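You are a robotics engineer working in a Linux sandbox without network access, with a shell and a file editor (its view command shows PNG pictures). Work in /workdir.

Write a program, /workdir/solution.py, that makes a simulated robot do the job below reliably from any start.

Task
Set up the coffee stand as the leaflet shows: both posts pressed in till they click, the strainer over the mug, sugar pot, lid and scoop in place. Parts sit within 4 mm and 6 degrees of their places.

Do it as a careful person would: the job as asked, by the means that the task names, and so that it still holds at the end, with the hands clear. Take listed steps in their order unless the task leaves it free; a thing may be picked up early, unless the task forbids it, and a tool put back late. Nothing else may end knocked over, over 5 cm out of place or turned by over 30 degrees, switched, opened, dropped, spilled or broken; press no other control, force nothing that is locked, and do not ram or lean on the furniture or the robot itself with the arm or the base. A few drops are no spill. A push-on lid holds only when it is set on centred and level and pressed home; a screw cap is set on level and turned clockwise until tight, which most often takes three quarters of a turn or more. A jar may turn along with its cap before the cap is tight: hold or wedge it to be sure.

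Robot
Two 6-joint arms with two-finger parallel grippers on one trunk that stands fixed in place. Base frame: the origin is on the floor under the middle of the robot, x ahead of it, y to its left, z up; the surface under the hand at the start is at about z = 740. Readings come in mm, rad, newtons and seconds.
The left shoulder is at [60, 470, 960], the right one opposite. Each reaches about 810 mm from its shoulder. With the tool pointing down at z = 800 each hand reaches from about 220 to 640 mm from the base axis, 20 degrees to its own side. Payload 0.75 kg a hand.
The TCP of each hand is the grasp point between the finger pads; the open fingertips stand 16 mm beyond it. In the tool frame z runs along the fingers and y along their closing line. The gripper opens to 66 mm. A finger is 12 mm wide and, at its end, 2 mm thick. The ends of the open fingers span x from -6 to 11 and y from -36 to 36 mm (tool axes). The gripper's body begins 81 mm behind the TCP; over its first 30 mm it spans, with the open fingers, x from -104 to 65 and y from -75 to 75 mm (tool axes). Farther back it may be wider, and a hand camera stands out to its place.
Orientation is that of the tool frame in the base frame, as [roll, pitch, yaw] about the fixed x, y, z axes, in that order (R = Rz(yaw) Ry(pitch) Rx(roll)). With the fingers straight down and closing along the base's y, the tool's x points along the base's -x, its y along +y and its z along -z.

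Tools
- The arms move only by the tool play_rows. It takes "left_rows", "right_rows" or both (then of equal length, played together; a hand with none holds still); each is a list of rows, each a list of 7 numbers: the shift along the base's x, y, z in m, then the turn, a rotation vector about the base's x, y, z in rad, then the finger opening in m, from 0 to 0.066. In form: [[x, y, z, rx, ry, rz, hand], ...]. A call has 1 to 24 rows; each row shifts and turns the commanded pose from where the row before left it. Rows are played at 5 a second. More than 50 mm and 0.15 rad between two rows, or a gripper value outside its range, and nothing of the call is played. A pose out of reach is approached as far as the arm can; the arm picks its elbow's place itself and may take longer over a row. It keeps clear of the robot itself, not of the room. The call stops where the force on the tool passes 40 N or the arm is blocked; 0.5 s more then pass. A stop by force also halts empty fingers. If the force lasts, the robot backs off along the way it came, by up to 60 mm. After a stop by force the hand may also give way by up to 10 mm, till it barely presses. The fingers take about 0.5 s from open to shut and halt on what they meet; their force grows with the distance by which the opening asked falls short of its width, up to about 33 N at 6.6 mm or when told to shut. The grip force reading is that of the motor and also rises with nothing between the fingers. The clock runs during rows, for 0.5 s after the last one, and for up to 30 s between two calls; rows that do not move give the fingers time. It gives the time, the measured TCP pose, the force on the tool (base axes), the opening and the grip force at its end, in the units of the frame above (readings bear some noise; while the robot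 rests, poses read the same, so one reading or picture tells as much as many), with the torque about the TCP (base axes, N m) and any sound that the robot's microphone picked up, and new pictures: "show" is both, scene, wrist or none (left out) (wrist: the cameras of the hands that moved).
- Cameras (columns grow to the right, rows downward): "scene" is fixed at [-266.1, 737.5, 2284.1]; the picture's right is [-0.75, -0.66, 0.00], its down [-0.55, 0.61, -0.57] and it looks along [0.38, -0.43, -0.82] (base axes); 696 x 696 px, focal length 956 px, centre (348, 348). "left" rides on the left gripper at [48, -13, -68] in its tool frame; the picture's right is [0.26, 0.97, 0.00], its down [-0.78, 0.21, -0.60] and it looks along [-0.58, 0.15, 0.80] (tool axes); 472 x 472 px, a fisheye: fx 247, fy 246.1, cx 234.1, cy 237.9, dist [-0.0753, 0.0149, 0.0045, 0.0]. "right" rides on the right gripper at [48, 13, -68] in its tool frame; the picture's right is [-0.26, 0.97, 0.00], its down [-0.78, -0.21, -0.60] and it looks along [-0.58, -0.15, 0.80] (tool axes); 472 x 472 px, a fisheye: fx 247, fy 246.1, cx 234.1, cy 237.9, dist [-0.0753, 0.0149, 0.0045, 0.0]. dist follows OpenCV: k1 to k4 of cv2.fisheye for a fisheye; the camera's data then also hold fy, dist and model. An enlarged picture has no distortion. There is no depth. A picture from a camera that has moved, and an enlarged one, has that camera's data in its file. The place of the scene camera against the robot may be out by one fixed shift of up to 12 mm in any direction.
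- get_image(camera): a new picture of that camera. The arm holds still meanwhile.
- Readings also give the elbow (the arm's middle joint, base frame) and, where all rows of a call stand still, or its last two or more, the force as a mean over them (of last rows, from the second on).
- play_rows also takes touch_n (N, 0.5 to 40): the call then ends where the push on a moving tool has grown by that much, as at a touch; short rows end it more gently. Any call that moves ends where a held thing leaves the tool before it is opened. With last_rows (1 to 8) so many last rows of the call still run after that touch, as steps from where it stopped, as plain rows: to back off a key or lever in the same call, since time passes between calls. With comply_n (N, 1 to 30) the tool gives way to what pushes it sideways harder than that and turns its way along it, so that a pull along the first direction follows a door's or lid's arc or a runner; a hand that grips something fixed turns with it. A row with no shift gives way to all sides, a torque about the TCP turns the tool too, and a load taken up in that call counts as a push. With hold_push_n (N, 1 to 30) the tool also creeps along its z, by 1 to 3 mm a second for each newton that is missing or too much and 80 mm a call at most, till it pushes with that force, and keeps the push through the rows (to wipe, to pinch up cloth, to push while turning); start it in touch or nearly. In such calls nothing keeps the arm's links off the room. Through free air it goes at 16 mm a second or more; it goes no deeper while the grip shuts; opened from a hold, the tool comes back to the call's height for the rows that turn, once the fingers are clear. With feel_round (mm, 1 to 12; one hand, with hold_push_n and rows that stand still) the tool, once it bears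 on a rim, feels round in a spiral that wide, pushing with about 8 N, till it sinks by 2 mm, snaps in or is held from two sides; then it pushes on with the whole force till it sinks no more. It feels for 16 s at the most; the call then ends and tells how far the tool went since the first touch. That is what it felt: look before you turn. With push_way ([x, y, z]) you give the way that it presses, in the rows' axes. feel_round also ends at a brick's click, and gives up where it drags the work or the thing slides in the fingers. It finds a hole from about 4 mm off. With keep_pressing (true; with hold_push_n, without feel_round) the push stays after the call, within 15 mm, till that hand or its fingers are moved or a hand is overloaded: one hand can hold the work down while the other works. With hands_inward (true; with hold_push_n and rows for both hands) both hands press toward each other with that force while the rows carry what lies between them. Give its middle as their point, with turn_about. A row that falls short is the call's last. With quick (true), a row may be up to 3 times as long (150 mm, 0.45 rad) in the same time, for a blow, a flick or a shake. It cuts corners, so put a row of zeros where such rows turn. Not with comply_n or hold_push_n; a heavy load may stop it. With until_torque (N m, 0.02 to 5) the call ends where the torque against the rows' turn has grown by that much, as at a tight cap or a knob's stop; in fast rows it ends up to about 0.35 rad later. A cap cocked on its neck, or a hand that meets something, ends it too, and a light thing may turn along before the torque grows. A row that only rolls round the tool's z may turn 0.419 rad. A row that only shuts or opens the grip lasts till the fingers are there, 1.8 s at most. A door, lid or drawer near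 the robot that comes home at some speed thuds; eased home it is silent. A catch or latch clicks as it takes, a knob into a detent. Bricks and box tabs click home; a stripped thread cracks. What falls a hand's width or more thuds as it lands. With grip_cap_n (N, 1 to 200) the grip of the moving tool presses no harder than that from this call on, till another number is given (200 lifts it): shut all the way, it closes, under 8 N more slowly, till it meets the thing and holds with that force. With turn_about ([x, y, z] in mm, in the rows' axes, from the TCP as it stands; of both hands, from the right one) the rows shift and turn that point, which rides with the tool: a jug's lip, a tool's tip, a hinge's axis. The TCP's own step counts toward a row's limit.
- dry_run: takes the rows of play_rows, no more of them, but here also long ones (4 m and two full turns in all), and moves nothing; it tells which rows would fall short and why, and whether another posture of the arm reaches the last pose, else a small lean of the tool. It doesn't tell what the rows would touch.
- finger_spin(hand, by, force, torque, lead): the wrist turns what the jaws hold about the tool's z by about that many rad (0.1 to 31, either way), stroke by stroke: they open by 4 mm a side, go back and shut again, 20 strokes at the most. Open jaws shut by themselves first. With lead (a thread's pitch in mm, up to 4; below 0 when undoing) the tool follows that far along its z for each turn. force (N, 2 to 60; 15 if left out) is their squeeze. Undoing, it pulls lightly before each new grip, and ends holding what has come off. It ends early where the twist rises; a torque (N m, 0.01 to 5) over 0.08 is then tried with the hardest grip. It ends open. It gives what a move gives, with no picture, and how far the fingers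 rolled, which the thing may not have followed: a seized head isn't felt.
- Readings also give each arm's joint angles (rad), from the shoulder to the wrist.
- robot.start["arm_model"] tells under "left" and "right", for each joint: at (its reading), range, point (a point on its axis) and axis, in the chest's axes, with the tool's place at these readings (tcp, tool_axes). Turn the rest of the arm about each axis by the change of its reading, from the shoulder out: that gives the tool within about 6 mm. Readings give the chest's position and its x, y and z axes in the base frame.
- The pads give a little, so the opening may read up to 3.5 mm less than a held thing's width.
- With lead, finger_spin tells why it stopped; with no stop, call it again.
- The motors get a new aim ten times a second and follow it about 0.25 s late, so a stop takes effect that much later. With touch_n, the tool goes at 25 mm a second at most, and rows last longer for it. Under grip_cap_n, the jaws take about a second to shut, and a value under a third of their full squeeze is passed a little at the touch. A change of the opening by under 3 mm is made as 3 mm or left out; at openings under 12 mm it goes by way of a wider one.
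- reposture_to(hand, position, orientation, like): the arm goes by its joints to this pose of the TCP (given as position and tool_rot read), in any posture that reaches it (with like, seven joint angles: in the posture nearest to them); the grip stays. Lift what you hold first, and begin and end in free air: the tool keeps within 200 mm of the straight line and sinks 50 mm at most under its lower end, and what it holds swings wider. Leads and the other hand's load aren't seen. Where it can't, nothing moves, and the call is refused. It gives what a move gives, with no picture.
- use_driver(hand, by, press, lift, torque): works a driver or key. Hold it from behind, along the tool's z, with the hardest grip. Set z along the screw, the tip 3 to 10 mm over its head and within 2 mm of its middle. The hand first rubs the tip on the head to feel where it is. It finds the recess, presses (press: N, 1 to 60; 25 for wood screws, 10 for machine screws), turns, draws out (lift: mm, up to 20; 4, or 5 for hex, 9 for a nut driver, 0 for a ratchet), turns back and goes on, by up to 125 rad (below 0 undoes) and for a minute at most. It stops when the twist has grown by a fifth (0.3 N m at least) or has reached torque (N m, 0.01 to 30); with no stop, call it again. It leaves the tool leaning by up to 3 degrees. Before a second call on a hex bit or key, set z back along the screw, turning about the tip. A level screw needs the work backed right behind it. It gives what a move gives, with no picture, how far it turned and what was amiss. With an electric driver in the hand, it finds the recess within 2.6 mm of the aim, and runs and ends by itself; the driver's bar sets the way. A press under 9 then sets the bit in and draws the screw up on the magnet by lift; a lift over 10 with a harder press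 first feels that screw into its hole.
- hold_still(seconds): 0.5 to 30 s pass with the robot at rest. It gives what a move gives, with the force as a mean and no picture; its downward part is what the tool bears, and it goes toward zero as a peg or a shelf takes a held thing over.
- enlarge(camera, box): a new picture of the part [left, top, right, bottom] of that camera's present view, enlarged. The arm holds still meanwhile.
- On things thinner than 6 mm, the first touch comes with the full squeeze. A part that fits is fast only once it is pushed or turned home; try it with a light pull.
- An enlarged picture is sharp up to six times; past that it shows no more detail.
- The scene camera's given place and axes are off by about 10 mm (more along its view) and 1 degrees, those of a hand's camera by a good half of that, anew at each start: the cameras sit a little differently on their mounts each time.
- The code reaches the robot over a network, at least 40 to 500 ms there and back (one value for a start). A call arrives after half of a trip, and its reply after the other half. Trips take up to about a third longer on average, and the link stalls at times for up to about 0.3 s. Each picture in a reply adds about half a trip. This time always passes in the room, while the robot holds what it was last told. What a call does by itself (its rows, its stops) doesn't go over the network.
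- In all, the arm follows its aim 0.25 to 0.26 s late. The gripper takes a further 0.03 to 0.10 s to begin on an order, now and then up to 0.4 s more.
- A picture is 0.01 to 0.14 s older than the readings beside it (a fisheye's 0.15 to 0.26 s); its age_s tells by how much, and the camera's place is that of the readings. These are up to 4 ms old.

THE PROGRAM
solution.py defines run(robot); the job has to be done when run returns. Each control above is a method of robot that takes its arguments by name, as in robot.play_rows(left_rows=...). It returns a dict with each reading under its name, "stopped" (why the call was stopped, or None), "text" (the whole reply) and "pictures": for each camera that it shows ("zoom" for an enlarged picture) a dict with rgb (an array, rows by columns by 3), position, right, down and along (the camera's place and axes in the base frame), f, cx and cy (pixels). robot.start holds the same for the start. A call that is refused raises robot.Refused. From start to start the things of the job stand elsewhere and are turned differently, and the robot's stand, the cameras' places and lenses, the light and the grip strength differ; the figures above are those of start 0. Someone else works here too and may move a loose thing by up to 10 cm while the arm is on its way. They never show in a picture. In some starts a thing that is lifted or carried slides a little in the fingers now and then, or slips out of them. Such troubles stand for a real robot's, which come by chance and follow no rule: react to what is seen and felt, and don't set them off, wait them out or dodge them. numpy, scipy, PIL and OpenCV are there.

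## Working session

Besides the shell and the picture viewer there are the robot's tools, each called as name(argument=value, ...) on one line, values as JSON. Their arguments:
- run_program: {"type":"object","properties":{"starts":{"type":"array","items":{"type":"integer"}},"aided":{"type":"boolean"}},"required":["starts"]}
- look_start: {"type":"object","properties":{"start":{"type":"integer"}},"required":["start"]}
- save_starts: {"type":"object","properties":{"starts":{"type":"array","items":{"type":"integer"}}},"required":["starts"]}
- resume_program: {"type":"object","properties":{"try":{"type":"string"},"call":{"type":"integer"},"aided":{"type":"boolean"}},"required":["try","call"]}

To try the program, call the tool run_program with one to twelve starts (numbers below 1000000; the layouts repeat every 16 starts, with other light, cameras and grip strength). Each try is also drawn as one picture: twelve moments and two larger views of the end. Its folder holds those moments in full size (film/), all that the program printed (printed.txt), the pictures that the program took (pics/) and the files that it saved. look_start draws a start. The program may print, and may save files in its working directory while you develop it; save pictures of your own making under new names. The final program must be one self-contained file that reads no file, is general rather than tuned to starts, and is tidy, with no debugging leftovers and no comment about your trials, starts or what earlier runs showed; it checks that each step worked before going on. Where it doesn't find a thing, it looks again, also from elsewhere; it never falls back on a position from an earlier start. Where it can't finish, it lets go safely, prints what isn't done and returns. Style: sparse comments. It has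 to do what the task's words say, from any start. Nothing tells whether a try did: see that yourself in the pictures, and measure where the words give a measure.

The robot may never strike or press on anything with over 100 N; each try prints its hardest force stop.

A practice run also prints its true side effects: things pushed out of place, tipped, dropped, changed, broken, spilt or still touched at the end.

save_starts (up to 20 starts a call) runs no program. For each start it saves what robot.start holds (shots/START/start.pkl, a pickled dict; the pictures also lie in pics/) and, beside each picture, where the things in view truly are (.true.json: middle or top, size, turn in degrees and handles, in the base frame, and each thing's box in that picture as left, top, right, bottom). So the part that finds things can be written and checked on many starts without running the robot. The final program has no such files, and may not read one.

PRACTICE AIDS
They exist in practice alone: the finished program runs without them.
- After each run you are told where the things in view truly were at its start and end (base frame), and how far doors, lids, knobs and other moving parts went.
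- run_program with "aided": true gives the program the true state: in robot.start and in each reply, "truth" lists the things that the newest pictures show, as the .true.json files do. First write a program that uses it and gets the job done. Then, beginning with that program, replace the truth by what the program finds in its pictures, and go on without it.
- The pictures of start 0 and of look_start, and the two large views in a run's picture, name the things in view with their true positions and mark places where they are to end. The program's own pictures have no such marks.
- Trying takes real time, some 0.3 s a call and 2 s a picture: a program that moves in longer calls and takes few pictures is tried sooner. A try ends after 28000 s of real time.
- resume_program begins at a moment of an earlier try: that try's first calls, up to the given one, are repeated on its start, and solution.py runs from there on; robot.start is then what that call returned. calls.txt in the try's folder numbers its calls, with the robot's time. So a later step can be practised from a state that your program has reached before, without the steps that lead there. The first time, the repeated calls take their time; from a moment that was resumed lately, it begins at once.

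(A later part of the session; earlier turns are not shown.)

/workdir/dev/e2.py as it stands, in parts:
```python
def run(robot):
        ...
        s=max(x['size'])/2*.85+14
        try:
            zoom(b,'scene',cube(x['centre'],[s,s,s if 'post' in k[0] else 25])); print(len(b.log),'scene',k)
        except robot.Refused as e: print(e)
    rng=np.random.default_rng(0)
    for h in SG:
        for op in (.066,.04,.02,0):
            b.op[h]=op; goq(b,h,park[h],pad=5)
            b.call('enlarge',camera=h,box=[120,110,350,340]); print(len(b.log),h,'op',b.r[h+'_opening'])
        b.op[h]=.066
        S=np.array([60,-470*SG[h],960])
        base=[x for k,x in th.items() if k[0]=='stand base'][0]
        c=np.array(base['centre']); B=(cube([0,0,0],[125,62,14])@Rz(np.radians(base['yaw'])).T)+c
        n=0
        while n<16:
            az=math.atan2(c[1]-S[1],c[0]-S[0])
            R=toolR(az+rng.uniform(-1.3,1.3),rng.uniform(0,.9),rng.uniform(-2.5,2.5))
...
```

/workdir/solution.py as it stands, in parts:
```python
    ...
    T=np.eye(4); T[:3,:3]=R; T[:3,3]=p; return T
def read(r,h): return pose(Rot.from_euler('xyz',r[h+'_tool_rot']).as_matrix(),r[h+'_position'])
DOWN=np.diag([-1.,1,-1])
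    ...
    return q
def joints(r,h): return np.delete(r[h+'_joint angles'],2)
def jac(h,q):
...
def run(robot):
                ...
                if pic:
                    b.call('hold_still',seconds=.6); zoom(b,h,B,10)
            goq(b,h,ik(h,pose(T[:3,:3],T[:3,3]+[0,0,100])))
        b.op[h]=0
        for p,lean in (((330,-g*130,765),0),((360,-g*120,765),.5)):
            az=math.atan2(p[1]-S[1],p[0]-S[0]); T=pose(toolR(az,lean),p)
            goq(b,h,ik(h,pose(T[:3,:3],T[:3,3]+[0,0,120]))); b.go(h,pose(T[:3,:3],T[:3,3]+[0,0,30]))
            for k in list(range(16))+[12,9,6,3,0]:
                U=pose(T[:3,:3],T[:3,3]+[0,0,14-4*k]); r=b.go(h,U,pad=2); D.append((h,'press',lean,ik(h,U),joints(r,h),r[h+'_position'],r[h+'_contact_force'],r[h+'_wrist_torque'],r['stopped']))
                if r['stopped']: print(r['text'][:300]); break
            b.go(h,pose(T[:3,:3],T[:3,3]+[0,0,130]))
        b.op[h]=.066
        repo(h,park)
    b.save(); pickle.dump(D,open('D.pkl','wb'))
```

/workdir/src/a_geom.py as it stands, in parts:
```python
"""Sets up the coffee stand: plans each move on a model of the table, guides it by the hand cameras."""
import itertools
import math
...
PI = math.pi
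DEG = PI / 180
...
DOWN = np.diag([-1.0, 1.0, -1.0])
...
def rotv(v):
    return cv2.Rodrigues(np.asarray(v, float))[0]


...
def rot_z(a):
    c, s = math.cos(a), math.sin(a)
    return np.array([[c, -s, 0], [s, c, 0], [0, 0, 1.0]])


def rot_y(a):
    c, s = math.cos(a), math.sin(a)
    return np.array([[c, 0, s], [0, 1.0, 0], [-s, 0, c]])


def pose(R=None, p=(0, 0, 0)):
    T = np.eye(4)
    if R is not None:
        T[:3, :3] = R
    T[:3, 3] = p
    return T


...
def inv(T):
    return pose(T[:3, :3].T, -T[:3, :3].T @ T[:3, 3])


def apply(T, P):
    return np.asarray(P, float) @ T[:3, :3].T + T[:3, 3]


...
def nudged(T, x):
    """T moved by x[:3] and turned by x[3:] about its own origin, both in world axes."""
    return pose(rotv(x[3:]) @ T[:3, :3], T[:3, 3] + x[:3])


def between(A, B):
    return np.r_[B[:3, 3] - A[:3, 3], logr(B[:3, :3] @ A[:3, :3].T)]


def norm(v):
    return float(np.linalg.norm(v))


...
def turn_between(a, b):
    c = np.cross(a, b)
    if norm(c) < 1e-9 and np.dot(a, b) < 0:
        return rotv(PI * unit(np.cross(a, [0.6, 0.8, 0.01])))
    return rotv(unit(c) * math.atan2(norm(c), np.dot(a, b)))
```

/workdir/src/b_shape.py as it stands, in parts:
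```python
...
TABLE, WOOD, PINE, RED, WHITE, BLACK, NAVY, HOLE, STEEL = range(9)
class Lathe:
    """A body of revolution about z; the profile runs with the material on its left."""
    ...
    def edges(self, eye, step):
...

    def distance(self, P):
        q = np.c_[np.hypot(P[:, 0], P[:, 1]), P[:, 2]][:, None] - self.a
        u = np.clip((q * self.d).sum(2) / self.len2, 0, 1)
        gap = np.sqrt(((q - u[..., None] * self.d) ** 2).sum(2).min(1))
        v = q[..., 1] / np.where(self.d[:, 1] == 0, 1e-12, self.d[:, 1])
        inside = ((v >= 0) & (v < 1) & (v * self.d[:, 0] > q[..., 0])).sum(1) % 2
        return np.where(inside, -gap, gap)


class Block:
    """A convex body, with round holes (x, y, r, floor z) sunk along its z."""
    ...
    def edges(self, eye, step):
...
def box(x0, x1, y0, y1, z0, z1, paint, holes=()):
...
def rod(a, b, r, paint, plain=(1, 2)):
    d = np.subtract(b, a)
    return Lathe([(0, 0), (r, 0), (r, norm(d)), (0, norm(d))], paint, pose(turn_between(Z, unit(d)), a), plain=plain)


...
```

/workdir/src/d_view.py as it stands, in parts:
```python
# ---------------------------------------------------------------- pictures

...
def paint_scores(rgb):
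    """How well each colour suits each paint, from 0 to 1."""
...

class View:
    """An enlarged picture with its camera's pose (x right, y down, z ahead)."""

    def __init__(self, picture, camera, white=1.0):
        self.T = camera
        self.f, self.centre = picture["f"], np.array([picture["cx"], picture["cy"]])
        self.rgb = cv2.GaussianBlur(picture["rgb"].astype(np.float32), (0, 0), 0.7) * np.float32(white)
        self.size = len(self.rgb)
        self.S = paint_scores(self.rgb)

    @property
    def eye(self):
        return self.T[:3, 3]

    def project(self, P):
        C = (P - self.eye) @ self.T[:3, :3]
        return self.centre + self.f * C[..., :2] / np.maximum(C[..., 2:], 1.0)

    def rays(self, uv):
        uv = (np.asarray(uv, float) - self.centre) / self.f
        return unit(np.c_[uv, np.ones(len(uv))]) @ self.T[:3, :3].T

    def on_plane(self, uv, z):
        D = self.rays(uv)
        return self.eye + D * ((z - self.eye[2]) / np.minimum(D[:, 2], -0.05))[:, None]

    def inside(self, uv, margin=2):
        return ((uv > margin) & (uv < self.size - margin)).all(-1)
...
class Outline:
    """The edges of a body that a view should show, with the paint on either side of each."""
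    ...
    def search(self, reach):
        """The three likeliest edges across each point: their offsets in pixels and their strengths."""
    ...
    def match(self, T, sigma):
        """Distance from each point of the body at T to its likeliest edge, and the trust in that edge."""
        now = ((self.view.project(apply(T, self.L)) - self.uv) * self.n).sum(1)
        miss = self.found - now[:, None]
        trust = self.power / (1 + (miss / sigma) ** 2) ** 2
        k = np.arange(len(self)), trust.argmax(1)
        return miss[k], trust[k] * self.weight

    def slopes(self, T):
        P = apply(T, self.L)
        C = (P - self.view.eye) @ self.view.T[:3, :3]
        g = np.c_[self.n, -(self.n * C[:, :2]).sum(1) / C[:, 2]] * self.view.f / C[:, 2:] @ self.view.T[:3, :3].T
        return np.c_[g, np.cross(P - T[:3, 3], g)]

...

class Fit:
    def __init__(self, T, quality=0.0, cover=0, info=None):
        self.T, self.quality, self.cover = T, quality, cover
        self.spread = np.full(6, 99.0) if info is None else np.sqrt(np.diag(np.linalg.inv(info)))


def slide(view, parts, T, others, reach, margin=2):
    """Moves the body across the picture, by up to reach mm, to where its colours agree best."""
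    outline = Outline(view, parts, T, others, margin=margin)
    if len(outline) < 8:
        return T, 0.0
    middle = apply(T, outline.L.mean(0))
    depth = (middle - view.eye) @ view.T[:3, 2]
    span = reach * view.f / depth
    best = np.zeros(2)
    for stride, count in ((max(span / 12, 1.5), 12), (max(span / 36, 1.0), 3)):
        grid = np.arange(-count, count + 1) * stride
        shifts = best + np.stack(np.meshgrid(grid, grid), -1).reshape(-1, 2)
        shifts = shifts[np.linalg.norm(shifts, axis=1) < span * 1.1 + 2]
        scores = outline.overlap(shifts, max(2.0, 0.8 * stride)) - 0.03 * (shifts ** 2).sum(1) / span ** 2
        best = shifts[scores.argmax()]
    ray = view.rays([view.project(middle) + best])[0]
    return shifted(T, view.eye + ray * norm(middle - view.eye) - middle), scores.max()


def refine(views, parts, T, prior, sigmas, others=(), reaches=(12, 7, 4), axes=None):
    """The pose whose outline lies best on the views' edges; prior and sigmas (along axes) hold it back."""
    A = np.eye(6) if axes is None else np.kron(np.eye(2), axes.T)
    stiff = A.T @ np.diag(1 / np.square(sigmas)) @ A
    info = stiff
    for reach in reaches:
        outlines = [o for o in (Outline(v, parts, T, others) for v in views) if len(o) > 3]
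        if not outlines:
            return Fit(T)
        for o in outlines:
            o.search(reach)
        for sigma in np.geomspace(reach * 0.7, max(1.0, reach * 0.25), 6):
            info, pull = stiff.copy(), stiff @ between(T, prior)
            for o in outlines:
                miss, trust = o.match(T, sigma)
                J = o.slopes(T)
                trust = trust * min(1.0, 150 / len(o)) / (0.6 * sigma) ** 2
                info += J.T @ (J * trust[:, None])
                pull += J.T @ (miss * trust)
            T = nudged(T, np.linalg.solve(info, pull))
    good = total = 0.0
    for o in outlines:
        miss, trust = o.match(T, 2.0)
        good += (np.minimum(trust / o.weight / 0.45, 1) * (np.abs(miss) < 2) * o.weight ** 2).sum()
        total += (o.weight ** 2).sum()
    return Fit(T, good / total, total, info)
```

```bash
cd /workdir && python3 - <<'E'
s=open('src/b_shape.py').read()
s=s.replace('''    def distance(self, P):
        q = np.c_[np.hypot''','''    def surface(self, step):
        rings = [a + d * u for a, d in zip(self.a, self.d) for u in np.arange(0, 1, 1 / math.ceil(norm(d) / step))]
        turns = [np.linspace(0, 2 * PI, int(2 * PI * r / step) + 3, endpoint=False) for r, _ in rings]
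        return np.vstack([np.c_[r * np.cos(a), r * np.sin(a), z + 0 * a] for (r, z), a in zip(rings, turns)])

    def distance(self, P):
        q = np.c_[np.hypot''')
s=s.replace('''    def distance(self, P):
        d = (P @ self.planes''','''    def surface(self, step):
        grid = np.arange(-self.radius, self.radius, step * 1.2)
        grid = np.stack(np.meshgrid(grid, grid, 0), -1).reshape(-1, 3)
        P = [self.corners] + self.edges(None, step)[0]
        for n, c in zip(self.planes[:, :3], self.planes[:, 3]):
            face = self.mid - n * (n @ self.mid + c) + grid @ turn_between(Z, n).T
            P.append(face[self.distance(face) < 1e-3])
        return np.vstack(P)

    def distance(self, P):
        d = (P @ self.planes''')
open('src/b_shape.py','w').write(s)

s=open('src/d_view.py').read()
a=s.index('class View:'); b=s.index('    @property\n    def eye')
s=s[:a]+'''class View:
    """An enlarged picture from a hand camera, whose pose (x right, y down, z ahead) follows the calibration."""

    def __init__(self, picture, arm):
        self.arm, self.q, self.opening = arm, arm.q.copy(), arm.opening
        self.f, self.centre = picture["f"], np.array([picture["cx"], picture["cy"]])
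        self.raw = picture["rgb"]
        self.size = len(self.raw)
        self.develop()
        self.locate()

    def develop(self):
        self.rgb = cv2.GaussianBlur(self.raw.astype(np.float32), (0, 0), 0.7) * np.float32(self.arm.white)
        self.S = paint_scores(self.rgb)

    def locate(self):
        self.tool = self.arm.tool_at(self.q)
        self.T = self.tool @ self.arm.camera

'''+s[b:]
a=s.index('class Fit:'); b=s.index('def slide')
s=s[:a]+'''class Fit:
    """A pose with its covariance; quality is the share of the outline found, cover the outline's length."""

    def __init__(self, T, cov=None, quality=0.0, cover=0.0):
        self.T, self.cov, self.quality, self.cover = T, cov, quality, cover


'''+s[b:]
a=s.index('def refine')
s=s[:a]+'''def refine(view, parts, T, prior, cov, others, reaches=(12, 7, 4)):
    """The pose whose outline lies best on the view's edges; the prior with its covariance holds it back."""
    stiff = np.linalg.inv(cov)
    for reach in reaches:
        outline = Outline(view, parts, T, others)
        if len(outline) < 6:
            return Fit(T)
        outline.search(reach)
        for sigma in np.geomspace(reach * 0.7, max(1.0, reach * 0.25), 6):
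            miss, trust = outline.match(T, sigma)
            J = outline.slopes(T)
            trust = trust * min(1.0, 150 / len(outline)) / (0.6 * sigma) ** 2
            info = stiff + J.T @ (J * trust[:, None])
            T = nudged(T, np.linalg.solve(info, stiff @ between(T, prior) + J.T @ (miss * trust)))
    miss, trust = outline.match(T, 2.0)
    weight = outline.weight ** 2
    found = np.minimum(trust / outline.weight / 0.45, 1) * (np.abs(miss) < 2)
    return Fit(T, np.linalg.inv(info), found @ weight / weight.sum(), weight.sum())
'''
open('src/d_view.py','w').write(s)
E
cp -r dev dev_old && mkdir -p src_old && git init -q . 2>/dev/null; cat > .gitignore <<'E'
runs
shots
start0
pics
dev_old
E
cat > src/c_parts.py <<'E'


# ---------------------------------------------------------------- the parts

TABLE_Z = 740.0
BASE_TOP, RECESS, PEG, SCOOP_HOLE = 24.0, 6.0, 14.0, 14.0
MUG_SPOT, POT_SPOT, SCOOP_SPOT, POST_SPOTS = (-35, 0), (80, -18), (85, 36), ((-93, 0), (23, 0))
POT_TOP, LID_PLUG, SHOULDER, YOKE_TOP, BEAKER_TOP, BLOCK_TOP = 46.0, 5.5, 144.0, 12.0, 80.0, 22.0
BLOCK_SPOTS = (-60, 0, 60)


class Kind:
    """A shape with its main paint, its symmetry about z (0: round) and the ways in which it rests on the table."""

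    def __init__(self, shape, paint, fold, rests=(np.eye(3),), step=5.0):
        self.shape, self.paint, self.fold = shape, paint, fold
        self.cloud = np.vstack([apply(part.at, part.surface(step)) for part in shape])
        self.mid = (self.cloud.min(0) + self.cloud.max(0)) / 2
        self.radius = np.linalg.norm(self.cloud - self.mid, axis=1).max()
        self.hull = self.cloud[ConvexHull(self.cloud).vertices]
        self.rests = [pose(R, (0, 0, TABLE_Z - (self.hull @ R[2]).min())) for R in rests]


def mug_shape():
    wall = [(0, 0), (26, 0), (27.4, 1.3), (27.4, 53.8), (28.1, 55), (27.3, 56), (25.7, 56), (24.9, 55), (25.9, 53.8),
            (25.9, 3), (0, 3)]
    handle = [(0, -27.4, 17.5), (0, -44, 22.6), (0, -44, 43.2), (0, -39.3, 47.9), (0, -27.4, 47.9)]
    return ([Lathe(wall, [WHITE] * 3 + [NAVY, NAVY, WHITE, NAVY, NAVY, WHITE, WHITE])]
            + [rod(a, b, 2.7, NAVY) for a, b in zip(handle, handle[1:])])


def yoke_shape():
    ring = Lathe([(27.7, 0), (39, 0), (39, YOKE_TOP), (27.7, YOKE_TOP), (27.7, 0)], WOOD, plain=(4,))
    return ([ring] + box(33, 76, -16, 16, 0, YOKE_TOP, WOOD, [(58, 0, 5.9, -9)])
            + box(-76, -33, -16, 16, 0, YOKE_TOP, WOOD, [(-58, 0, 5.9, -9)]))


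BASE = Kind(box(-118, 118, -56, 56, 0, BASE_TOP, WOOD,
                [(*MUG_SPOT, 28.7, BASE_TOP - RECESS), (*POT_SPOT, 25.3, BASE_TOP - RECESS),
                 (*SCOOP_SPOT, 6.5, BASE_TOP - SCOOP_HOLE)] + [(*s, 6.35, BASE_TOP - PEG) for s in POST_SPOTS]), WOOD, 1)
MUG = Kind(mug_shape(), WHITE, 1)
POT = Kind([Lathe([(0, 0), (24.5, 0), (24.5, POT_TOP), (22.4, POT_TOP), (22.4, 28.5), (0, 28.5)], [RED] * 4 + [WHITE])],
           RED, 0)
LID = Kind([Lathe([(0, 0), (21, 0), (21, LID_PLUG), (25, LID_PLUG), (25, 7.7), (7.9, 14.5), (7.9, 24), (6, 26), (0, 26)],
                  [RED] * 5 + [BLACK] * 3)], RED, 0, step=4.0)
SCOOP = Kind([rod((0, 0, 0), (0, 0, 76), 6, PINE, ()),
              Lathe([(0, -6), (13.6, -1), (15, 6), (12.9, 6), (11, 0.2), (0, -4)], PINE, pose(rotv(X * PI / 2), (0, 0, 89)))],
             PINE, 1, [rotv(-X * PI / 2), rotv(X * PI / 2)], step=4.0)
POST = Kind([Lathe([(0, 0), (6, 0), (6, PEG), (11, PEG), (11, 21.8), (7.9, 25.9), (10.2, 32.7), (8.3, 39.7),
                    (8.8, SHOULDER), (4.9, SHOULDER), (4.9, 155), (3.3, 158), (0, 158)], WOOD)],
            WOOD, 0, [rotv(X * 91 * DEG)], step=4.0)
YOKE = Kind(yoke_shape(), WOOD, 2, step=4.0)
STRAINER = Kind([Lathe([(0, -60), (5, -59), (19, -25), (24, 0), (34, 0), (34, 1.6), (33.5, 2.6), (23.7, 2.6), (18, -25),
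                        (0, -58)], PINE, plain=(1, 2, 8)), rod((0, -45, 6), (0, -81, 6), 5.7, WOOD, ())], PINE, 1, step=4.0)
BEAKER = Kind([Lathe([(0, 0), (32, 0), (32, BEAKER_TOP), (30, BEAKER_TOP), (30, 2), (0, 2)], STEEL)], STEEL, 0, step=7.0)
BLOCK = Kind(box(-90, 90, -30, 30, 0, BLOCK_TOP, PINE, [(x, 0, 6.8, 8) for x in BLOCK_SPOTS]), PINE, 2, step=7.0)
REST = Kind(box(-51, -39.4, -30, 30, 0, 12, PINE) + box(39.4, 51, -30, 30, 0, 12, PINE)
            + box(-39.4, 39.4, -8, 8, 0, 5.2, PINE), PINE, 2, step=4.0)
LEAFLET = Kind([Block([(x, y, z) for x, z in ((-130, 0), (0, 266), (130, 0)) for y in (-210, 210)], WHITE)], WHITE, 2,
               step=18.0)
PLATFORM = Kind(box(120, 200, -640, 640, 760, 840, BLACK), BLACK, 2, step=18.0)

TIP, FINGER = 16.0, 97.0
HAND_BOXES = np.array([[[-42, -77, -135], [42, 77, -81]], [[-114, -34, -160], [30, 34, -81]],
                       [[28, -32, -100], [68, 32, -55]], [[-45, -50, -215], [45, 50, -135]]], float)


def finger_corners(opening, side, near, far):
    return [(x, side * (opening / 2 + y), TIP - d) for d in (near, far)
            for x in (7.9 + 0.214 * d, -2.2 - 0.342 * d) for y in (0.09 * d - 0.14, 0.82 + 0.406 * d)]


@functools.lru_cache(64)
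def fingers(opening, near=0, far=FINGER):
    return [Block(finger_corners(opening, side, near, far), BLACK) for side in (1, -1)]


def finger_gap(P, opening):
    """About how far points, given in the tool frame, lie outside the fingers."""
    x, y, d = P[:, 0], np.abs(P[:, 1]) - opening / 2, TIP - P[:, 2]
    across = np.maximum(x - 7.9 - 0.214 * d, -2.2 - 0.342 * d - x) * 0.95
    through = np.maximum(0.09 * d - y, (y - 0.82 - 0.406 * d) * 0.93)
    return outside(np.stack([across, through, np.maximum(-d, d - FINGER)], -1))


def body_gap(P):
    return outside(np.maximum(HAND_BOXES[:, 0] - P[:, None], P[:, None] - HAND_BOXES[:, 1])).min(1)


def outside(excess):
    return np.linalg.norm(np.maximum(excess, 0), axis=-1) + np.minimum(excess.max(-1), 0)
E
sed -i 's/^import itertools/import functools\nimport itertools/' src/a_geom.py
cat > src/e_arm.py <<'E'


# ---------------------------------------------------------------- the arms

UPPER, CRANK, FORE, HAND = math.hypot(60, 300), math.atan2(60, 300), 300.0, 199.7
LOW = np.array([-2.9, -1.7, 0.42, -2.6, 0.25, -2.9])
HIGH = np.array([2.9, 1.17, 2.95, 2.6, 2.13, 2.9])
PARK = np.array([-0.1, -0.3, 1.6, 0, 1.84, 0])
SPRINGS = np.array([130, 265, 220, 100, 130, 100]) * 1000.0
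OPEN = 66.0
CAMERAS = {"left": pose(rotv([-0.5442, -0.4184, 1.2639]), (47.7, -12.7, -67.7)),
           "right": pose(rotv([-0.4485, -0.5823, 1.7589]), (47.6, 12.6, -68.0))}
FISHEYE = np.array([[247, 0, 234.1], [0, 246.1, 237.9], [0, 0, 1]]), np.array([-0.0753, 0.0149, 0.0045, 0])


class Setback(Exception):
    """A step did not go as planned."""


def camera_of(picture):
    U, _, V = np.linalg.svd(np.array([picture["right"], picture["down"], picture["along"]]).T)
    return pose(U @ V, picture["position"])


class Arm:
    """One arm. Joint vectors are as the motors read them; tool_at and solve give and take true poses."""

    def __init__(self, robot, side):
        self.robot, self.side = robot, side
        self.sign = -1 if side == "left" else 1
        self.shoulder = np.array([60, -470.0 * self.sign, 960])
        self.offsets, self.camera, self.white = np.zeros(6), CAMERAS[side], np.ones(3)
        self.lens, self.held, self.grip = None, None, OPEN
        self.trim = np.zeros((2, 6))
        self.heard = ""
        self.note(robot.start)
        self.aim = self.q + self.lag(self.q)[0]

    def frames(self, q):
        """The axes of the six joints, a point on each, and the tool's pose."""
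        waist = rot_z(self.sign * q[0])
        elbow = self.shoulder + waist @ rot_y(q[1] + CRANK)[:, 2] * UPPER
        fore = waist @ rot_y(q[1] + q[2])
        wrist = elbow + FORE * fore[:, 2]
        rolled = fore @ rot_z(self.sign * q[3])
        R = rolled @ rot_y(q[4]) @ rot_z(self.sign * q[5])
        axes = np.array([self.sign * Z, waist[:, 1], waist[:, 1], self.sign * fore[:, 2], rolled[:, 1], self.sign * R[:, 2]])
        return axes, np.array([self.shoulder, self.shoulder, elbow, wrist, wrist, wrist]), pose(R, wrist + HAND * R[:, 2])

    def forward(self, q):
        return self.frames(q)[2]

    def inverse(self, T):
        """Joint angles for one pose or many; NaN where the wrist cannot get there."""
        W = T[..., :3, 3] - HAND * T[..., :3, 2] - self.shoulder
        turn, out = np.arctan2(W[..., 1], W[..., 0]), np.hypot(W[..., 0], W[..., 1])
        far = np.hypot(out, W[..., 2])
        cos = (UPPER ** 2 + far ** 2 - FORE ** 2) / (2 * UPPER * far)
        upper = np.arctan2(out, W[..., 2]) - np.arccos(np.where(np.abs(cos) < 1, cos, np.nan))
        fore = np.arctan2(out - UPPER * np.sin(upper), W[..., 2] - UPPER * np.cos(upper))
        c, s, cf, sf = np.cos(turn), np.sin(turn), np.cos(fore), np.sin(fore)
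        M = np.stack([c * cf, s * cf, -sf, -s, c, 0 * c, c * sf, s * sf, cf], -1).reshape(T[..., :3, :3].shape) @ T[..., :3, :3]
        return np.stack([self.sign * turn, upper - CRANK, fore - upper + CRANK,
                         self.sign * np.arctan2(M[..., 1, 2], M[..., 0, 2]), np.arccos(np.clip(M[..., 2, 2], -1, 1)),
                         self.sign * np.arctan2(M[..., 2, 1], -M[..., 2, 0])], -1)

    def tool_at(self, q):
        return self.forward(q + self.offsets)

    def solve(self, T):
        return self.inverse(T) - self.offsets

    def jacobian(self, q, point):
        axes, origins, _ = self.frames(q + self.offsets)
        return np.vstack([np.cross(axes, point - origins).T, axes.T])

    @property
    def tool(self):
        return self.tool_at(self.q)

    def note(self, reply):
        side = self.side
        self.read = pose(Rotation.from_euler("xyz", reply[side + "_tool_rot"]).as_matrix(), reply[side + "_position"])
        self.q = self.inverse(self.read)
        if np.isnan(self.q).any():
            self.q = np.delete(reply[side + "_joint angles"], 2)
        self.opening = max(0.0, float(reply[side + "_opening"]))
        self.force = np.array(reply.get(side + "_mean force", reply[side + "_contact_force"]), float)
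        self.heard += reply["text"]
        return reply

    def lag(self, q):
        """How far the aim leads a joint at rest under gravity, and the width of its friction to either side."""
        out = self.forward(np.r_[0, q[1:]])[0, 2]
        load = 0.5 * math.sin(q[1] + CRANK) + 0.35 * math.sin(q[1] + q[2]) + 0.15 * out
        return np.array([0, -35 * load, -5, 0, -6 * out, 0]) / 1000, np.array([2.7, 8 + 15 * load, 6, 2, 3, 1.5]) / 1000

    def lead(self, q, way):
        sag, friction = self.lag(q)
        up, down = self.trim
        return sag + way * friction + np.where(way > 0, up, np.where(way < 0, down, (up + down) / 2))

    def send(self, aims, rest=0, **options):
        """Plays the aims, one to a row, and then some still rows."""
        rows, last = [], self.aim
        for aim in aims:
            count, steps = 0, [np.full(6, np.inf)]
            while max(max(norm(s[:3]) / 49, norm(s[3:]) / 0.148) for s in steps) > 1:
                count += 1
                poses = [self.forward(last + (aim - last) * k / count) for k in range(count + 1)]
                steps = [between(A, B) for A, B in zip(poses, poses[1:])]
            rows += [[*(s[:3] / 1000), *s[3:], self.grip / 1000] for s in steps]
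            last = aim
        rows += [[0, 0, 0, 0, 0, 0, self.grip / 1000]] * rest
        self.aim = last
        for first in range(0, len(rows), 24):
            reply = self.note(self.robot.play_rows(**{self.side + "_rows": rows[first:first + 24]}, **options))
            if reply["stopped"] or "out of reach" in reply["text"]:
                self.aim, self.trim = self.q.copy(), np.zeros((2, 6))
                return reply["stopped"] or "out of reach"
        return None

    def follow(self, path, speed=40.0, rest=0, **options):
        """Goes along the joint path, easing in and out, with sag and friction made up for."""
        path = np.array([self.q] + list(path))
        poses = [self.forward(q) for q in path]
        steps = [between(A, B) for A, B in zip(poses, poses[1:])]
        length = np.r_[0, np.cumsum([max(norm(s[:3]), 320 * norm(s[3:]), 1e-6) for s in steps])]
        count = math.ceil(length[-1] / speed)
        pace = np.minimum(1, 0.4 * np.minimum(np.arange(1, count + 3), np.arange(count + 2, 0, -1))) if count > 1 else [1]
        marks = np.cumsum(pace) / np.sum(pace) * length[-1]
        points = np.array([np.interp(marks, length, joint) for joint in path.T]).T
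        aims, last, way = [], self.q, np.zeros(6)
        for q in points:
            way = np.where(np.abs(q - last) > 0.0006, np.sign(q - last), way)
            aims.append(q + self.lead(q, way))
            last = q
        stopped = self.send(aims, rest, **options)
        return stopped, way

    def learn(self, goal, way, rate):
        """Trims the lead by what a move in free air fell short."""
        short = np.clip(goal - self.q, -0.02, 0.02) * rate
        self.trim += np.array([np.where(way > 0, 1, 0.6), np.where(way < 0, 1, 0.6)]) * short * np.abs(way)

    def go(self, path, speed=40.0, rest=2, **options):
        stopped, way = self.follow(path, speed, rest, **options)
        if stopped:
            raise Setback("the %s arm stopped: %s" % (self.side, stopped))
        self.learn(path[-1], way, 0.5)

    def line(self, T, start=None, step=15.0):
        """Joints along the straight way to T."""
        start = self.tool if start is None else start
        d = between(start, T)
        count = math.ceil(max(norm(d[:3]) / step, norm(d[3:]) / 0.08, 1))
        return self.solve(np.array([nudged(start, d * k / count) for k in range(1, count + 1)]))

    def resync(self, q):
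        """Goes to q by its joints, which also makes the aim known exactly."""
        T = self.forward(q)
        self.note(self.robot.reposture_to(hand=self.side, position=list(T[:3, 3]), like=list(np.insert(q, 2, 0)),
                                          orientation=list(Rotation.from_matrix(T[:3, :3]).as_euler("xyz"))))
        self.aim = q.copy()

    def set_grip(self, opening, rest=2, **options):
        self.grip = float(np.clip(opening, 0, OPEN))
        return self.send([], rest, **options)

    def shoot(self, points):
        """An enlarged picture that takes in the points."""
        C = apply(inv(self.tool @ self.camera), points)
        C[:, 2] = np.maximum(C[:, 2], 0.35 * np.linalg.norm(C, axis=1))
        uv = cv2.fisheye.distortPoints((C[:, :2] / C[:, 2:])[None], *FISHEYE)[0]
        low = np.clip(uv.min(0), [50, 0], [350, 330])
        high = np.clip(uv.max(0), low + 60, [420, 400])
        picture = self.robot.enlarge(camera=self.side, box=[int(v) for v in (*low, *high)])["pictures"]["zoom"]
        if self.lens is None:
            self.lens = inv(self.read) @ camera_of(picture)
        self.q = self.inverse(camera_of(picture) @ inv(self.lens))
        return View(picture, self)


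def within(q, margin=0.0):
    return ((q > LOW + margin) & (q < HIGH - margin)).all(-1)
E
cat > dev/e5.py <<'E'
import pickle
def aim_at(arm,point,far,az,lean,roll):
    point=np.array(point,float); d=point-arm.shoulder; a=math.atan2(d[1],d[0])+az*arm.sign
    R=rot_z(a)@rot_y(-lean)@DOWN@rot_z(roll*arm.sign)
    return pose(R,point-R[:,2]*far-R[:,0]*30)
SURVEY=[((420,400),370,0,.0,0),((610,330),400,.3,.35,.4),((570,40),400,-.35,.42,-.5),((380,70),350,.5,.15,.5)]
def run(robot):
    arms=[Arm(robot,s) for s in ('left','right')]; out=[]
    for a in arms:
        a.resync(PARK)
    for a in arms:
        for k,(p,far,az,lean,roll) in enumerate(SURVEY):
            T=aim_at(a,(p[0],-a.sign*p[1],740),far,az,lean,roll); q=a.solve(T)
            a.go(list(np.linspace(a.q,q,8)[1:]),rest=4)
            if k==0:
                v=a.shoot(apply(a.tool,np.array(finger_corners(66,1,-8,30)+finger_corners(66,-1,-8,30)))); out.append((a.side,'f',v.q,v.opening,v.f,v.centre,v.raw))
            v=a.shoot(apply(a.tool,[(x,y,400) for x in (-230,170) for y in (-230,230)])); out.append((a.side,'s',v.q,v.opening,v.f,v.centre,v.raw))
            if k==2:
                a.set_grip(30,4); v=a.shoot(apply(a.tool,np.array(finger_corners(30,1,-8,30)+finger_corners(30,-1,-8,30)))); out.append((a.side,'f',v.q,v.opening,v.f,v.centre,v.raw)); a.grip=66
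        a.go(list(np.linspace(a.q,PARK,8)[1:]))
    pickle.dump((out,[a.lens for a in arms]),open('views.pkl','wb'))
E
cat src/[a-e]_*.py dev/e5.py > solution.py && python3 - <<'E'
import time; t=time.time(); exec(open('/workdir/solution.py').read()); print(time.time()-t)
import pickle; np.set_printoptions(suppress=True,precision=2)
class R: start=pickle.load(open('/workdir/shots/0/start.pkl','rb'))
for s in('left','right'):
    a=Arm(R,s); print(a.q,R.start[s+'_joint angles'])
    for p,far,az,lean,roll in SURVEY:
        T=aim_at(a,(p[0],-a.sign*p[1],740),far,az,lean,roll); q=a.solve(T); print(T[:3,3],q,within(q),np.abs(between(a.forward(q),T)).max())
print([len(k.cloud) for k in (BASE,MUG,POT,LID,SCOOP,POST,YOKE,STRAINER,BEAKER,BLOCK,REST,LEAFLET,PLATFORM)])
E
```

```text
0.5689940452575684
[1.05 0.25 1.2  0.   1.7  1.05] [1.051, 0.253, 0.0, 1.196, 0.002, 1.705, 1.047]
[ 449.45  394.27 1110.  ] [ 0.19  0.15  1.22 -0.    1.78  0.  ] True 5.684341886080802e-14
[ 521.25  398.02 1125.22] [ 0.09  0.18  1.16  0.15  1.49 -0.05] True 2.3814818677171986e-17
[ 434.45   74.24 1115.97] [ 0.89  0.47  0.76 -0.21  1.54  0.01] True 1.4210854715202004e-14
[ 389.6    98.37 1090.  ] [ 0.81  0.44  0.85  0.08  1.72 -0.07] True 2.2737367544323206e-13
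[ 0.89  0.21  1.32 -0.    1.63  0.89] [0.89, 0.211, 0.0, 1.314, 0.0, 1.628, 0.888]
[ 449.45 -394.27 1110.  ] [0.19 0.15 1.22 0.   1.78 0.  ] True 5.684341886080802e-14
[ 521.25 -398.02 1125.22] [ 0.09  0.18  1.16  0.15  1.49 -0.05] True 2.3814818677171986e-17
[ 434.45  -74.24 1115.97] [ 0.89  0.47  0.76 -0.21  1.54  0.01] True 1.4210854715202004e-14
[ 389.6   -98.37 1090.  ] [ 0.81  0.44  0.85  0.08  1.72 -0.07] True 2.2737367544323206e-13
[2669, 1354, 659, 478, 461, 727, 1276, 1453, 914, 655, 674, 1091, 1282]
```

```bash
cd /workdir && sed -i 's/^SURVEY=.*/SURVEY=[((420,400),370,0,.0,0),((610,330),400,.35,.35,-.2),((570,40),400,-.45,.42,.2),((380,70),350,.5,.15,-.1)]/' dev/e5.py && cat src/[a-e]_*.py dev/e5.py > solution.py
```

```text
(no output)
```

run_program(starts=[0,2,3,5,6,7,8,10,11,12,13,15], aided=true)

```text
start 0: the program ran to its end; ended at 50 s after 26 calls; force stops 0; side effects: none; picture: runs/007_start0/film.png
truly, at the start (base frame, mm): stand base middle [321.0, 48.0, 752.0], turned -58.0 degrees; coffee scoop middle [595.0, 57.0, 746.0], turned 5.0 degrees; enamel mug middle [508.0, 19.0, 768.0], turned -47.0 degrees; sugar pot middle [690.0, -341.0, 763.0], turned -139.0 degrees; sugar pot lid middle [369.0, -293.0, 753.0], turned -88.0 degrees; ring yoke middle [376.0, 293.0, 754.0], turned -108.0 degrees; flannel strainer middle [518.0, -257.0, 796.0], turned -43.0 degrees; turned post middle [620.0, 359.0, 827.0], turned -100.0 degrees; turned post middle [610.0, 300.0, 827.0], turned -100.0 degrees; strainer beaker middle [534.0, -239.0, 780.0], turned -113.0 degrees; yoke rest middle [402.0, 258.0, 746.0], turned -66.0 degrees
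truly, at the end (base frame, mm): stand base middle [321.0, 48.0, 752.0], turned -58.0 degrees; coffee scoop middle [595.0, 57.0, 746.0], turned 5.0 degrees; enamel mug middle [508.0, 19.0, 768.0], turned -47.0 degrees; sugar pot middle [690.0, -341.0, 763.0], turned -139.0 degrees; sugar pot lid middle [369.0, -293.0, 753.0], turned -88.0 degrees; ring yoke middle [376.0, 293.0, 754.0], turned -108.0 degrees; flannel strainer middle [518.0, -257.0, 796.0], turned -43.0 degrees; turned post middle [620.0, 359.0, 827.0], turned -100.0 degrees; turned post middle [610.0, 300.0, 827.0], turned -100.0 degrees

start 2: the program ran to its end; ended at 45 s after 26 calls; force stops 0; side effects: none; picture: runs/007_start2/film.png
truly, at the start (base frame, mm): stand base middle [437.0, 61.0, 752.0], turned -129.0 degrees; coffee scoop middle [633.0, 115.0, 746.0], turned 163.0 degrees; enamel mug middle [316.0, -125.0, 768.0], turned -176.0 degrees; sugar pot middle [522.0, -422.0, 763.0], turned -21.0 degrees; sugar pot lid middle [402.0, -279.0, 753.0], turned 9.0 degrees; ring yoke middle [403.0, 276.0, 754.0], turned 163.0 degrees; flannel strainer middle [520.0, -166.0, 796.0], turned -54.0 degrees; turned post middle [627.0, 340.0, 827.0], turned -91.0 degrees; turned post middle [626.0, 280.0, 827.0], turned -91.0 degrees; strainer beaker middle [539.0, -152.0, 780.0], turned -124.0 degrees
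truly, at the end (base frame, mm): stand base middle [437.0, 61.0, 752.0], turned -129.0 degrees; coffee scoop middle [633.0, 115.0, 746.0], turned 163.0 degrees; enamel mug middle [316.0, -125.0, 768.0], turned -176.0 degrees; sugar pot middle [522.0, -422.0, 763.0], turned -21.0 degrees; sugar pot lid middle [402.0, -279.0, 753.0], turned 9.0 degrees; ring yoke middle [403.0, 276.0, 754.0], turned 163.0 degrees; flannel strainer middle [520.0, -166.0, 796.0], turned -54.0 degrees; turned post middle [627.0, 340.0, 827.0], turned -91.0 degrees; turned post middle [626.0, 280.0, 827.0], turned -91.0 degrees

start 3: the program ran to its end; ended at 50 s after 26 calls; force stops 0; side effects: none; picture: runs/007_start3/film.png
truly, at the start (base frame, mm): stand base middle [425.0, 26.0, 752.0], turned -152.0 degrees; coffee scoop middle [667.0, 259.0, 746.0], turned 172.0 degrees; enamel mug middle [383.0, -183.0, 768.0], turned -49.0 degrees; sugar pot middle [452.0, -297.0, 763.0], turned 39.0 degrees; sugar pot lid middle [701.0, -218.0, 753.0], turned -15.0 degrees; ring yoke middle [409.0, 256.0, 753.0], turned -69.0 degrees; flannel strainer middle [571.0, -234.0, 796.0], turned -5.0 degrees; turned post middle [586.0, 371.0, 827.0], turned -107.0 degrees; turned post middle [569.0, 314.0, 827.0], turned -107.0 degrees; strainer beaker middle [574.0, -210.0, 780.0], turned -75.0 degrees; letter a tile middle [450.0, 1140.0, 749.0], turned -74.0 degrees; letter d tile middle [535.0, 1140.0, 749.0], turned 164.0 degrees
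truly, at the end (base frame, mm): stand base middle [425.0, 26.0, 752.0], turned -152.0 degrees; coffee scoop middle [667.0, 259.0, 746.0], turned 172.0 degrees; enamel mug middle [383.0, -183.0, 768.0], turned -49.0 degrees; sugar pot middle [452.0, -297.0, 763.0], turned 39.0 degrees; sugar pot lid middle [701.0, -218.0, 753.0], turned -15.0 degrees; ring yoke middle [409.0, 256.0, 753.0], turned -69.0 degrees; flannel strainer middle [571.0, -234.0, 796.0], turned -5.0 degrees; turned post middle [586.0, 371.0, 827.0], turned -107.0 degrees; turned post middle [569.0, 314.0, 827.0], turned -107.0 degrees

start 5: the program ran to its end; ended at 45 s after 26 calls; force stops 0; side effects: none; picture: runs/007_start5/film.png
truly, at the start (base frame, mm): stand base middle [558.0, -22.0, 752.0], turned -87.0 degrees; coffee scoop middle [665.0, 310.0, 746.0], turned 131.0 degrees; enamel mug middle [331.0, -80.0, 768.0], turned -55.0 degrees; sugar pot middle [496.0, -302.0, 763.0], turned -30.0 degrees; sugar pot lid middle [455.0, -488.0, 753.0], turned 58.0 degrees; ring yoke middle [360.0, 237.0, 754.0], turned 176.0 degrees; flannel strainer middle [622.0, -261.0, 796.0], turned -24.0 degrees; turned post middle [561.0, 381.0, 827.0], turned -89.0 degrees; turned post middle [562.0, 321.0, 827.0], turned -89.0 degrees; yoke rest middle [423.0, 289.0, 746.0], turned -85.0 degrees; peg block middle [562.0, 321.0, 751.0], turned -89.0 degrees
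truly, at the end (base frame, mm): stand base middle [558.0, -22.0, 752.0], turned -87.0 degrees; coffee scoop middle [665.0, 310.0, 746.0], turned 131.0 degrees; enamel mug middle [331.0, -80.0, 768.0], turned -55.0 degrees; sugar pot middle [496.0, -302.0, 763.0], turned -30.0 degrees; sugar pot lid middle [455.0, -488.0, 753.0], turned 58.0 degrees; ring yoke middle [360.0, 237.0, 754.0], turned 176.0 degrees; flannel strainer middle [622.0, -261.0, 796.0], turned -24.0 degrees; turned post middle [561.0, 381.0, 827.0], turned -89.0 degrees; turned post middle [562.0, 321.0, 827.0], turned -89.0 degrees

start 6: the program ran to its end; ended at 48 s after 26 calls; force stops 0; side effects: none; picture: runs/007_start6/film.png
truly, at the start (base frame, mm): stand base middle [543.0, 32.0, 752.0], turned 28.0 degrees; coffee scoop middle [501.0, 380.0, 746.0], turned 125.0 degrees; enamel mug middle [525.0, -337.0, 768.0], turned -104.0 degrees; sugar pot middle [346.0, 105.0, 763.0], turned 19.0 degrees; sugar pot lid middle [332.0, -134.0, 753.0], turned -132.0 degrees; ring yoke middle [434.0, 277.0, 755.0], turned 34.0 degrees; flannel strainer middle [589.0, -179.0, 796.0], turned -18.0 degrees; turned post middle [585.0, 315.0, 827.0], turned -94.0 degrees; turned post middle [581.0, 255.0, 827.0], turned -94.0 degrees; strainer beaker middle [596.0, -157.0, 780.0], turned -88.0 degrees; yoke rest middle [440.0, 328.0, 746.0], turned -72.0 degrees; peg block middle [581.0, 255.0, 751.0], turned -94.0 degrees
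truly, at the end (base frame, mm): stand base middle [543.0, 32.0, 752.0], turned 28.0 degrees; coffee scoop middle [501.0, 380.0, 746.0], turned 125.0 degrees; enamel mug middle [525.0, -337.0, 768.0], turned -104.0 degrees; sugar pot middle [346.0, 105.0, 763.0], turned 19.0 degrees; sugar pot lid middle [332.0, -134.0, 753.0], turned -132.0 degrees; ring yoke middle [434.0, 277.0, 755.0], turned 34.0 degrees; flannel strainer middle [589.0, -179.0, 796.0], turned -18.0 degrees; turned post middle [585.0, 315.0, 827.0], turned -94.0 degrees; turned post middle [581.0, 255.0, 827.0], turned -94.0 degrees

start 7: the program ran to its end; ended at 47 s after 26 calls; force stops 0; side effects: none; picture: runs/007_start7/film.png
truly, at the start (base frame, mm): stand base middle [456.0, 89.0, 752.0], turned 157.0 degrees; coffee scoop middle [643.0, 197.0, 746.0], turned -11.0 degrees; enamel mug middle [375.0, -303.0, 768.0], turned -106.0 degrees; sugar pot middle [314.0, -108.0, 763.0], turned 57.0 degrees; sugar pot lid middle [607.0, -84.0, 753.0], turned -94.0 degrees; ring yoke middle [412.0, 288.0, 754.0], turned 64.0 degrees; flannel strainer middle [664.0, -197.0, 796.0], turned -20.0 degrees; turned post middle [596.0, 423.0, 827.0], turned -89.0 degrees; turned post middle [597.0, 363.0, 827.0], turned -89.0 degrees; yoke rest middle [465.0, 301.0, 746.0], turned -90.0 degrees
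truly, at the end (base frame, mm): stand base middle [456.0, 89.0, 752.0], turned 157.0 degrees; coffee scoop middle [643.0, 197.0, 746.0], turned -11.0 degrees; enamel mug middle [375.0, -303.0, 768.0], turned -106.0 degrees; sugar pot middle [314.0, -108.0, 763.0], turned 57.0 degrees; sugar pot lid middle [607.0, -84.0, 753.0], turned -94.0 degrees; ring yoke middle [412.0, 288.0, 754.0], turned 64.0 degrees; flannel strainer middle [664.0, -197.0, 796.0], turned -20.0 degrees; turned post middle [596.0, 423.0, 827.0], turned -89.0 degrees; turned post middle [597.0, 363.0, 827.0], turned -89.0 degrees

start 8: the program ran to its end; ended at 50 s after 26 calls; force stops 0; side effects: none; picture: runs/007_start8/film.png
truly, at the start (base frame, mm): stand base middle [438.0, -39.0, 752.0], turned 162.0 degrees; coffee scoop middle [635.0, 30.0, 746.0], turned 137.0 degrees; enamel mug middle [608.0, -384.0, 768.0], turned 22.0 degrees; sugar pot middle [633.0, -120.0, 763.0], turned -55.0 degrees; sugar pot lid middle [413.0, -353.0, 753.0], turned 107.0 degrees; ring yoke middle [437.0, 240.0, 757.0], turned -130.0 degrees; flannel strainer middle [540.0, -248.0, 796.0], turned -30.0 degrees; turned post middle [665.0, 338.0, 827.0], turned -107.0 degrees; turned post middle [648.0, 281.0, 827.0], turned -107.0 degrees; strainer beaker middle [552.0, -228.0, 780.0], turned -100.0 degrees
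truly, at the end (base frame, mm): stand base middle [438.0, -39.0, 752.0], turned 162.0 degrees; coffee scoop middle [635.0, 30.0, 746.0], turned 137.0 degrees; enamel mug middle [608.0, -384.0, 768.0], turned 22.0 degrees; sugar pot middle [633.0, -120.0, 763.0], turned -55.0 degrees; sugar pot lid middle [413.0, -353.0, 753.0], turned 107.0 degrees; ring yoke middle [437.0, 240.0, 757.0], turned -130.0 degrees; flannel strainer middle [540.0, -248.0, 796.0], turned -30.0 degrees; turned post middle [665.0, 338.0, 827.0], turned -107.0 degrees; turned post middle [648.0, 281.0, 827.0], turned -107.0 degrees

start 10: the program ran to its end; ended at 44 s after 26 calls; force stops 0; side effects: none; picture: runs/007_start10/film.png
truly, at the start (base frame, mm): stand base middle [564.0, 191.0, 752.0], turned 33.0 degrees; coffee scoop middle [462.0, 450.0, 746.0], turned -10.0 degrees; enamel mug middle [348.0, 171.0, 768.0], turned -124.0 degrees; sugar pot middle [325.0, 2.0, 763.0], turned 47.0 degrees; sugar pot lid middle [562.0, -242.0, 753.0], turned 97.0 degrees; ring yoke middle [296.0, 326.0, 754.0], turned 160.0 degrees; flannel strainer middle [532.0, -7.0, 796.0], turned 7.0 degrees; turned post middle [607.0, 496.0, 827.0], turned -96.0 degrees; turned post middle [601.0, 437.0, 827.0], turned -96.0 degrees; yoke rest middle [361.0, 346.0, 746.0], turned -91.0 degrees; strainer beaker middle [529.0, 17.0, 780.0], turned -63.0 degrees; peg block middle [601.0, 437.0, 751.0], turned -96.0 degrees
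truly, at the end (base frame, mm): stand base middle [564.0, 191.0, 752.0], turned 33.0 degrees; coffee scoop middle [462.0, 450.0, 746.0], turned -10.0 degrees; enamel mug middle [348.0, 171.0, 768.0], turned -124.0 degrees; sugar pot middle [325.0, 2.0, 763.0], turned 47.0 degrees; sugar pot lid middle [562.0, -242.0, 753.0], turned 97.0 degrees; ring yoke middle [296.0, 326.0, 754.0], turned 160.0 degrees; flannel strainer middle [532.0, -7.0, 796.0], turned 7.0 degrees; turned post middle [607.0, 496.0, 827.0], turned -96.0 degrees; turned post middle [601.0, 437.0, 827.0], turned -96.0 degrees; yoke rest middle [361.0, 346.0, 746.0], turned -91.0 degrees

start 11: the program ran to its end; ended at 44 s after 26 calls; force stops 0; side effects: none; picture: runs/007_start11/film.png
truly, at the start (base frame, mm): stand base middle [473.0, 197.0, 752.0], turned 175.0 degrees; coffee scoop middle [502.0, -41.0, 746.0], turned -144.0 degrees; enamel mug middle [326.0, 7.0, 768.0], turned 13.0 degrees; sugar pot middle [613.0, -190.0, 763.0], turned -88.0 degrees; sugar pot lid middle [651.0, -355.0, 753.0], turned -42.0 degrees; ring yoke middle [369.0, 406.0, 746.0], turned 61.0 degrees; flannel strainer middle [530.0, -160.0, 796.0], turned 0.0 degrees; turned post middle [571.0, 435.0, 827.0], turned -69.0 degrees; turned post middle [593.0, 379.0, 827.0], turned -69.0 degrees; strainer beaker middle [530.0, -136.0, 780.0], turned -70.0 degrees; yoke rest middle [465.0, 350.0, 746.0], turned -90.0 degrees; peg block middle [593.0, 379.0, 751.0], turned -69.0 degrees
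truly, at the end (base frame, mm): stand base middle [473.0, 197.0, 752.0], turned 175.0 degrees; coffee scoop middle [502.0, -41.0, 746.0], turned -144.0 degrees; enamel mug middle [326.0, 7.0, 768.0], turned 13.0 degrees; sugar pot middle [613.0, -190.0, 763.0], turned -88.0 degrees; sugar pot lid middle [651.0, -355.0, 753.0], turned -42.0 degrees; ring yoke middle [369.0, 406.0, 746.0], turned 61.0 degrees; flannel strainer middle [530.0, -160.0, 796.0], turned 0.0 degrees; turned post middle [571.0, 435.0, 827.0], turned -69.0 degrees; turned post middle [593.0, 379.0, 827.0], turned -69.0 degrees

start 12: the program ran to its end; ended at 47 s after 26 calls; force stops 0; side effects: none; picture: runs/007_start12/film.png
truly, at the start (base frame, mm): stand base middle [447.0, -73.0, 752.0], turned 151.0 degrees; coffee scoop middle [688.0, 222.0, 746.0], turned -146.0 degrees; enamel mug middle [467.0, -308.0, 768.0], turned 137.0 degrees; sugar pot middle [558.0, -481.0, 763.0], turned -17.0 degrees; sugar pot lid middle [351.0, -360.0, 753.0], turned -46.0 degrees; ring yoke middle [319.0, 152.0, 746.0], turned 11.0 degrees; flannel strainer middle [591.0, -279.0, 796.0], turned 5.0 degrees; turned post middle [583.0, 276.0, 827.0], turned -97.0 degrees; turned post middle [576.0, 217.0, 827.0], turned -97.0 degrees; yoke rest middle [465.0, 200.0, 746.0], turned -90.0 degrees; strainer beaker middle [589.0, -256.0, 780.0], turned -65.0 degrees; peg block middle [576.0, 217.0, 751.0], turned -97.0 degrees
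truly, at the end (base frame, mm): stand base middle [447.0, -73.0, 752.0], turned 151.0 degrees; coffee scoop middle [688.0, 222.0, 746.0], turned -146.0 degrees; enamel mug middle [467.0, -308.0, 768.0], turned 137.0 degrees; sugar pot middle [558.0, -481.0, 763.0], turned -17.0 degrees; sugar pot lid middle [351.0, -360.0, 753.0], turned -46.0 degrees; ring yoke middle [319.0, 152.0, 746.0], turned 11.0 degrees; flannel strainer middle [591.0, -279.0, 796.0], turned 5.0 degrees; turned post middle [583.0, 276.0, 827.0], turned -97.0 degrees; turned post middle [576.0, 217.0, 827.0], turned -97.0 degrees

start 13: the program ran to its end; ended at 49 s after 26 calls; force stops 0; side effects: none; picture: runs/007_start13/film.png
truly, at the start (base frame, mm): stand base middle [591.0, 184.0, 752.0], turned -92.0 degrees; coffee scoop middle [726.0, 435.0, 746.0], turned -172.0 degrees; enamel mug middle [405.0, -96.0, 768.0], turned -145.0 degrees; sugar pot middle [558.0, -189.0, 763.0], turned 157.0 degrees; sugar pot lid middle [571.0, -269.0, 753.0], turned -77.0 degrees; ring yoke middle [309.0, 121.0, 746.0], turned 103.0 degrees; flannel strainer middle [522.0, -63.0, 796.0], turned 3.0 degrees; turned post middle [567.0, 481.0, 827.0], turned -83.0 degrees; turned post middle [574.0, 421.0, 827.0], turned -83.0 degrees; strainer beaker middle [521.0, -39.0, 780.0], turned -67.0 degrees; yoke rest middle [465.0, 400.0, 746.0], turned -90.0 degrees; peg block middle [574.0, 421.0, 751.0], turned -83.0 degrees
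truly, at the end (base frame, mm): stand base middle [591.0, 184.0, 752.0], turned -92.0 degrees; coffee scoop middle [726.0, 435.0, 746.0], turned -172.0 degrees; enamel mug middle [405.0, -96.0, 768.0], turned -145.0 degrees; sugar pot middle [558.0, -189.0, 763.0], turned 157.0 degrees; sugar pot lid middle [571.0, -269.0, 753.0], turned -77.0 degrees; ring yoke middle [309.0, 121.0, 746.0], turned 103.0 degrees; flannel strainer middle [522.0, -63.0, 796.0], turned 3.0 degrees; turned post middle [567.0, 481.0, 827.0], turned -83.0 degrees; turned post middle [574.0, 421.0, 827.0], turned -83.0 degrees; yoke rest middle [465.0, 400.0, 746.0], turned -90.0 degrees

start 15: the program ran to its end; ended at 48 s after 26 calls; force stops 0; side effects: none; picture: runs/007_start15/film.png
truly, at the start (base frame, mm): stand base middle [410.0, 34.0, 752.0], turned -167.0 degrees; coffee scoop middle [395.0, 166.0, 746.0], turned -99.0 degrees; enamel mug middle [325.0, -414.0, 768.0], turned 159.0 degrees; sugar pot middle [338.0, -256.0, 763.0], turned 142.0 degrees; sugar pot lid middle [420.0, -252.0, 753.0], turned -179.0 degrees; ring yoke middle [610.0, 65.0, 746.0], turned 103.0 degrees; flannel strainer middle [597.0, -245.0, 796.0], turned -49.0 degrees; turned post middle [639.0, 356.0, 827.0], turned -85.0 degrees; turned post middle [644.0, 296.0, 827.0], turned -85.0 degrees; strainer beaker middle [615.0, -229.0, 780.0], turned -119.0 degrees; yoke rest middle [465.0, 250.0, 746.0], turned -90.0 degrees
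truly, at the end (base frame, mm): stand base middle [410.0, 34.0, 752.0], turned -167.0 degrees; coffee scoop middle [395.0, 166.0, 746.0], turned -99.0 degrees; enamel mug middle [325.0, -414.0, 768.0], turned 159.0 degrees; sugar pot middle [338.0, -256.0, 763.0], turned 142.0 degrees; sugar pot lid middle [420.0, -252.0, 753.0], turned -179.0 degrees; ring yoke middle [610.0, 65.0, 746.0], turned 103.0 degrees; flannel strainer middle [597.0, -245.0, 796.0], turned -49.0 degrees; turned post middle [639.0, 356.0, 827.0], turned -85.0 degrees; turned post middle [644.0, 296.0, 827.0], turned -85.0 degrees
```

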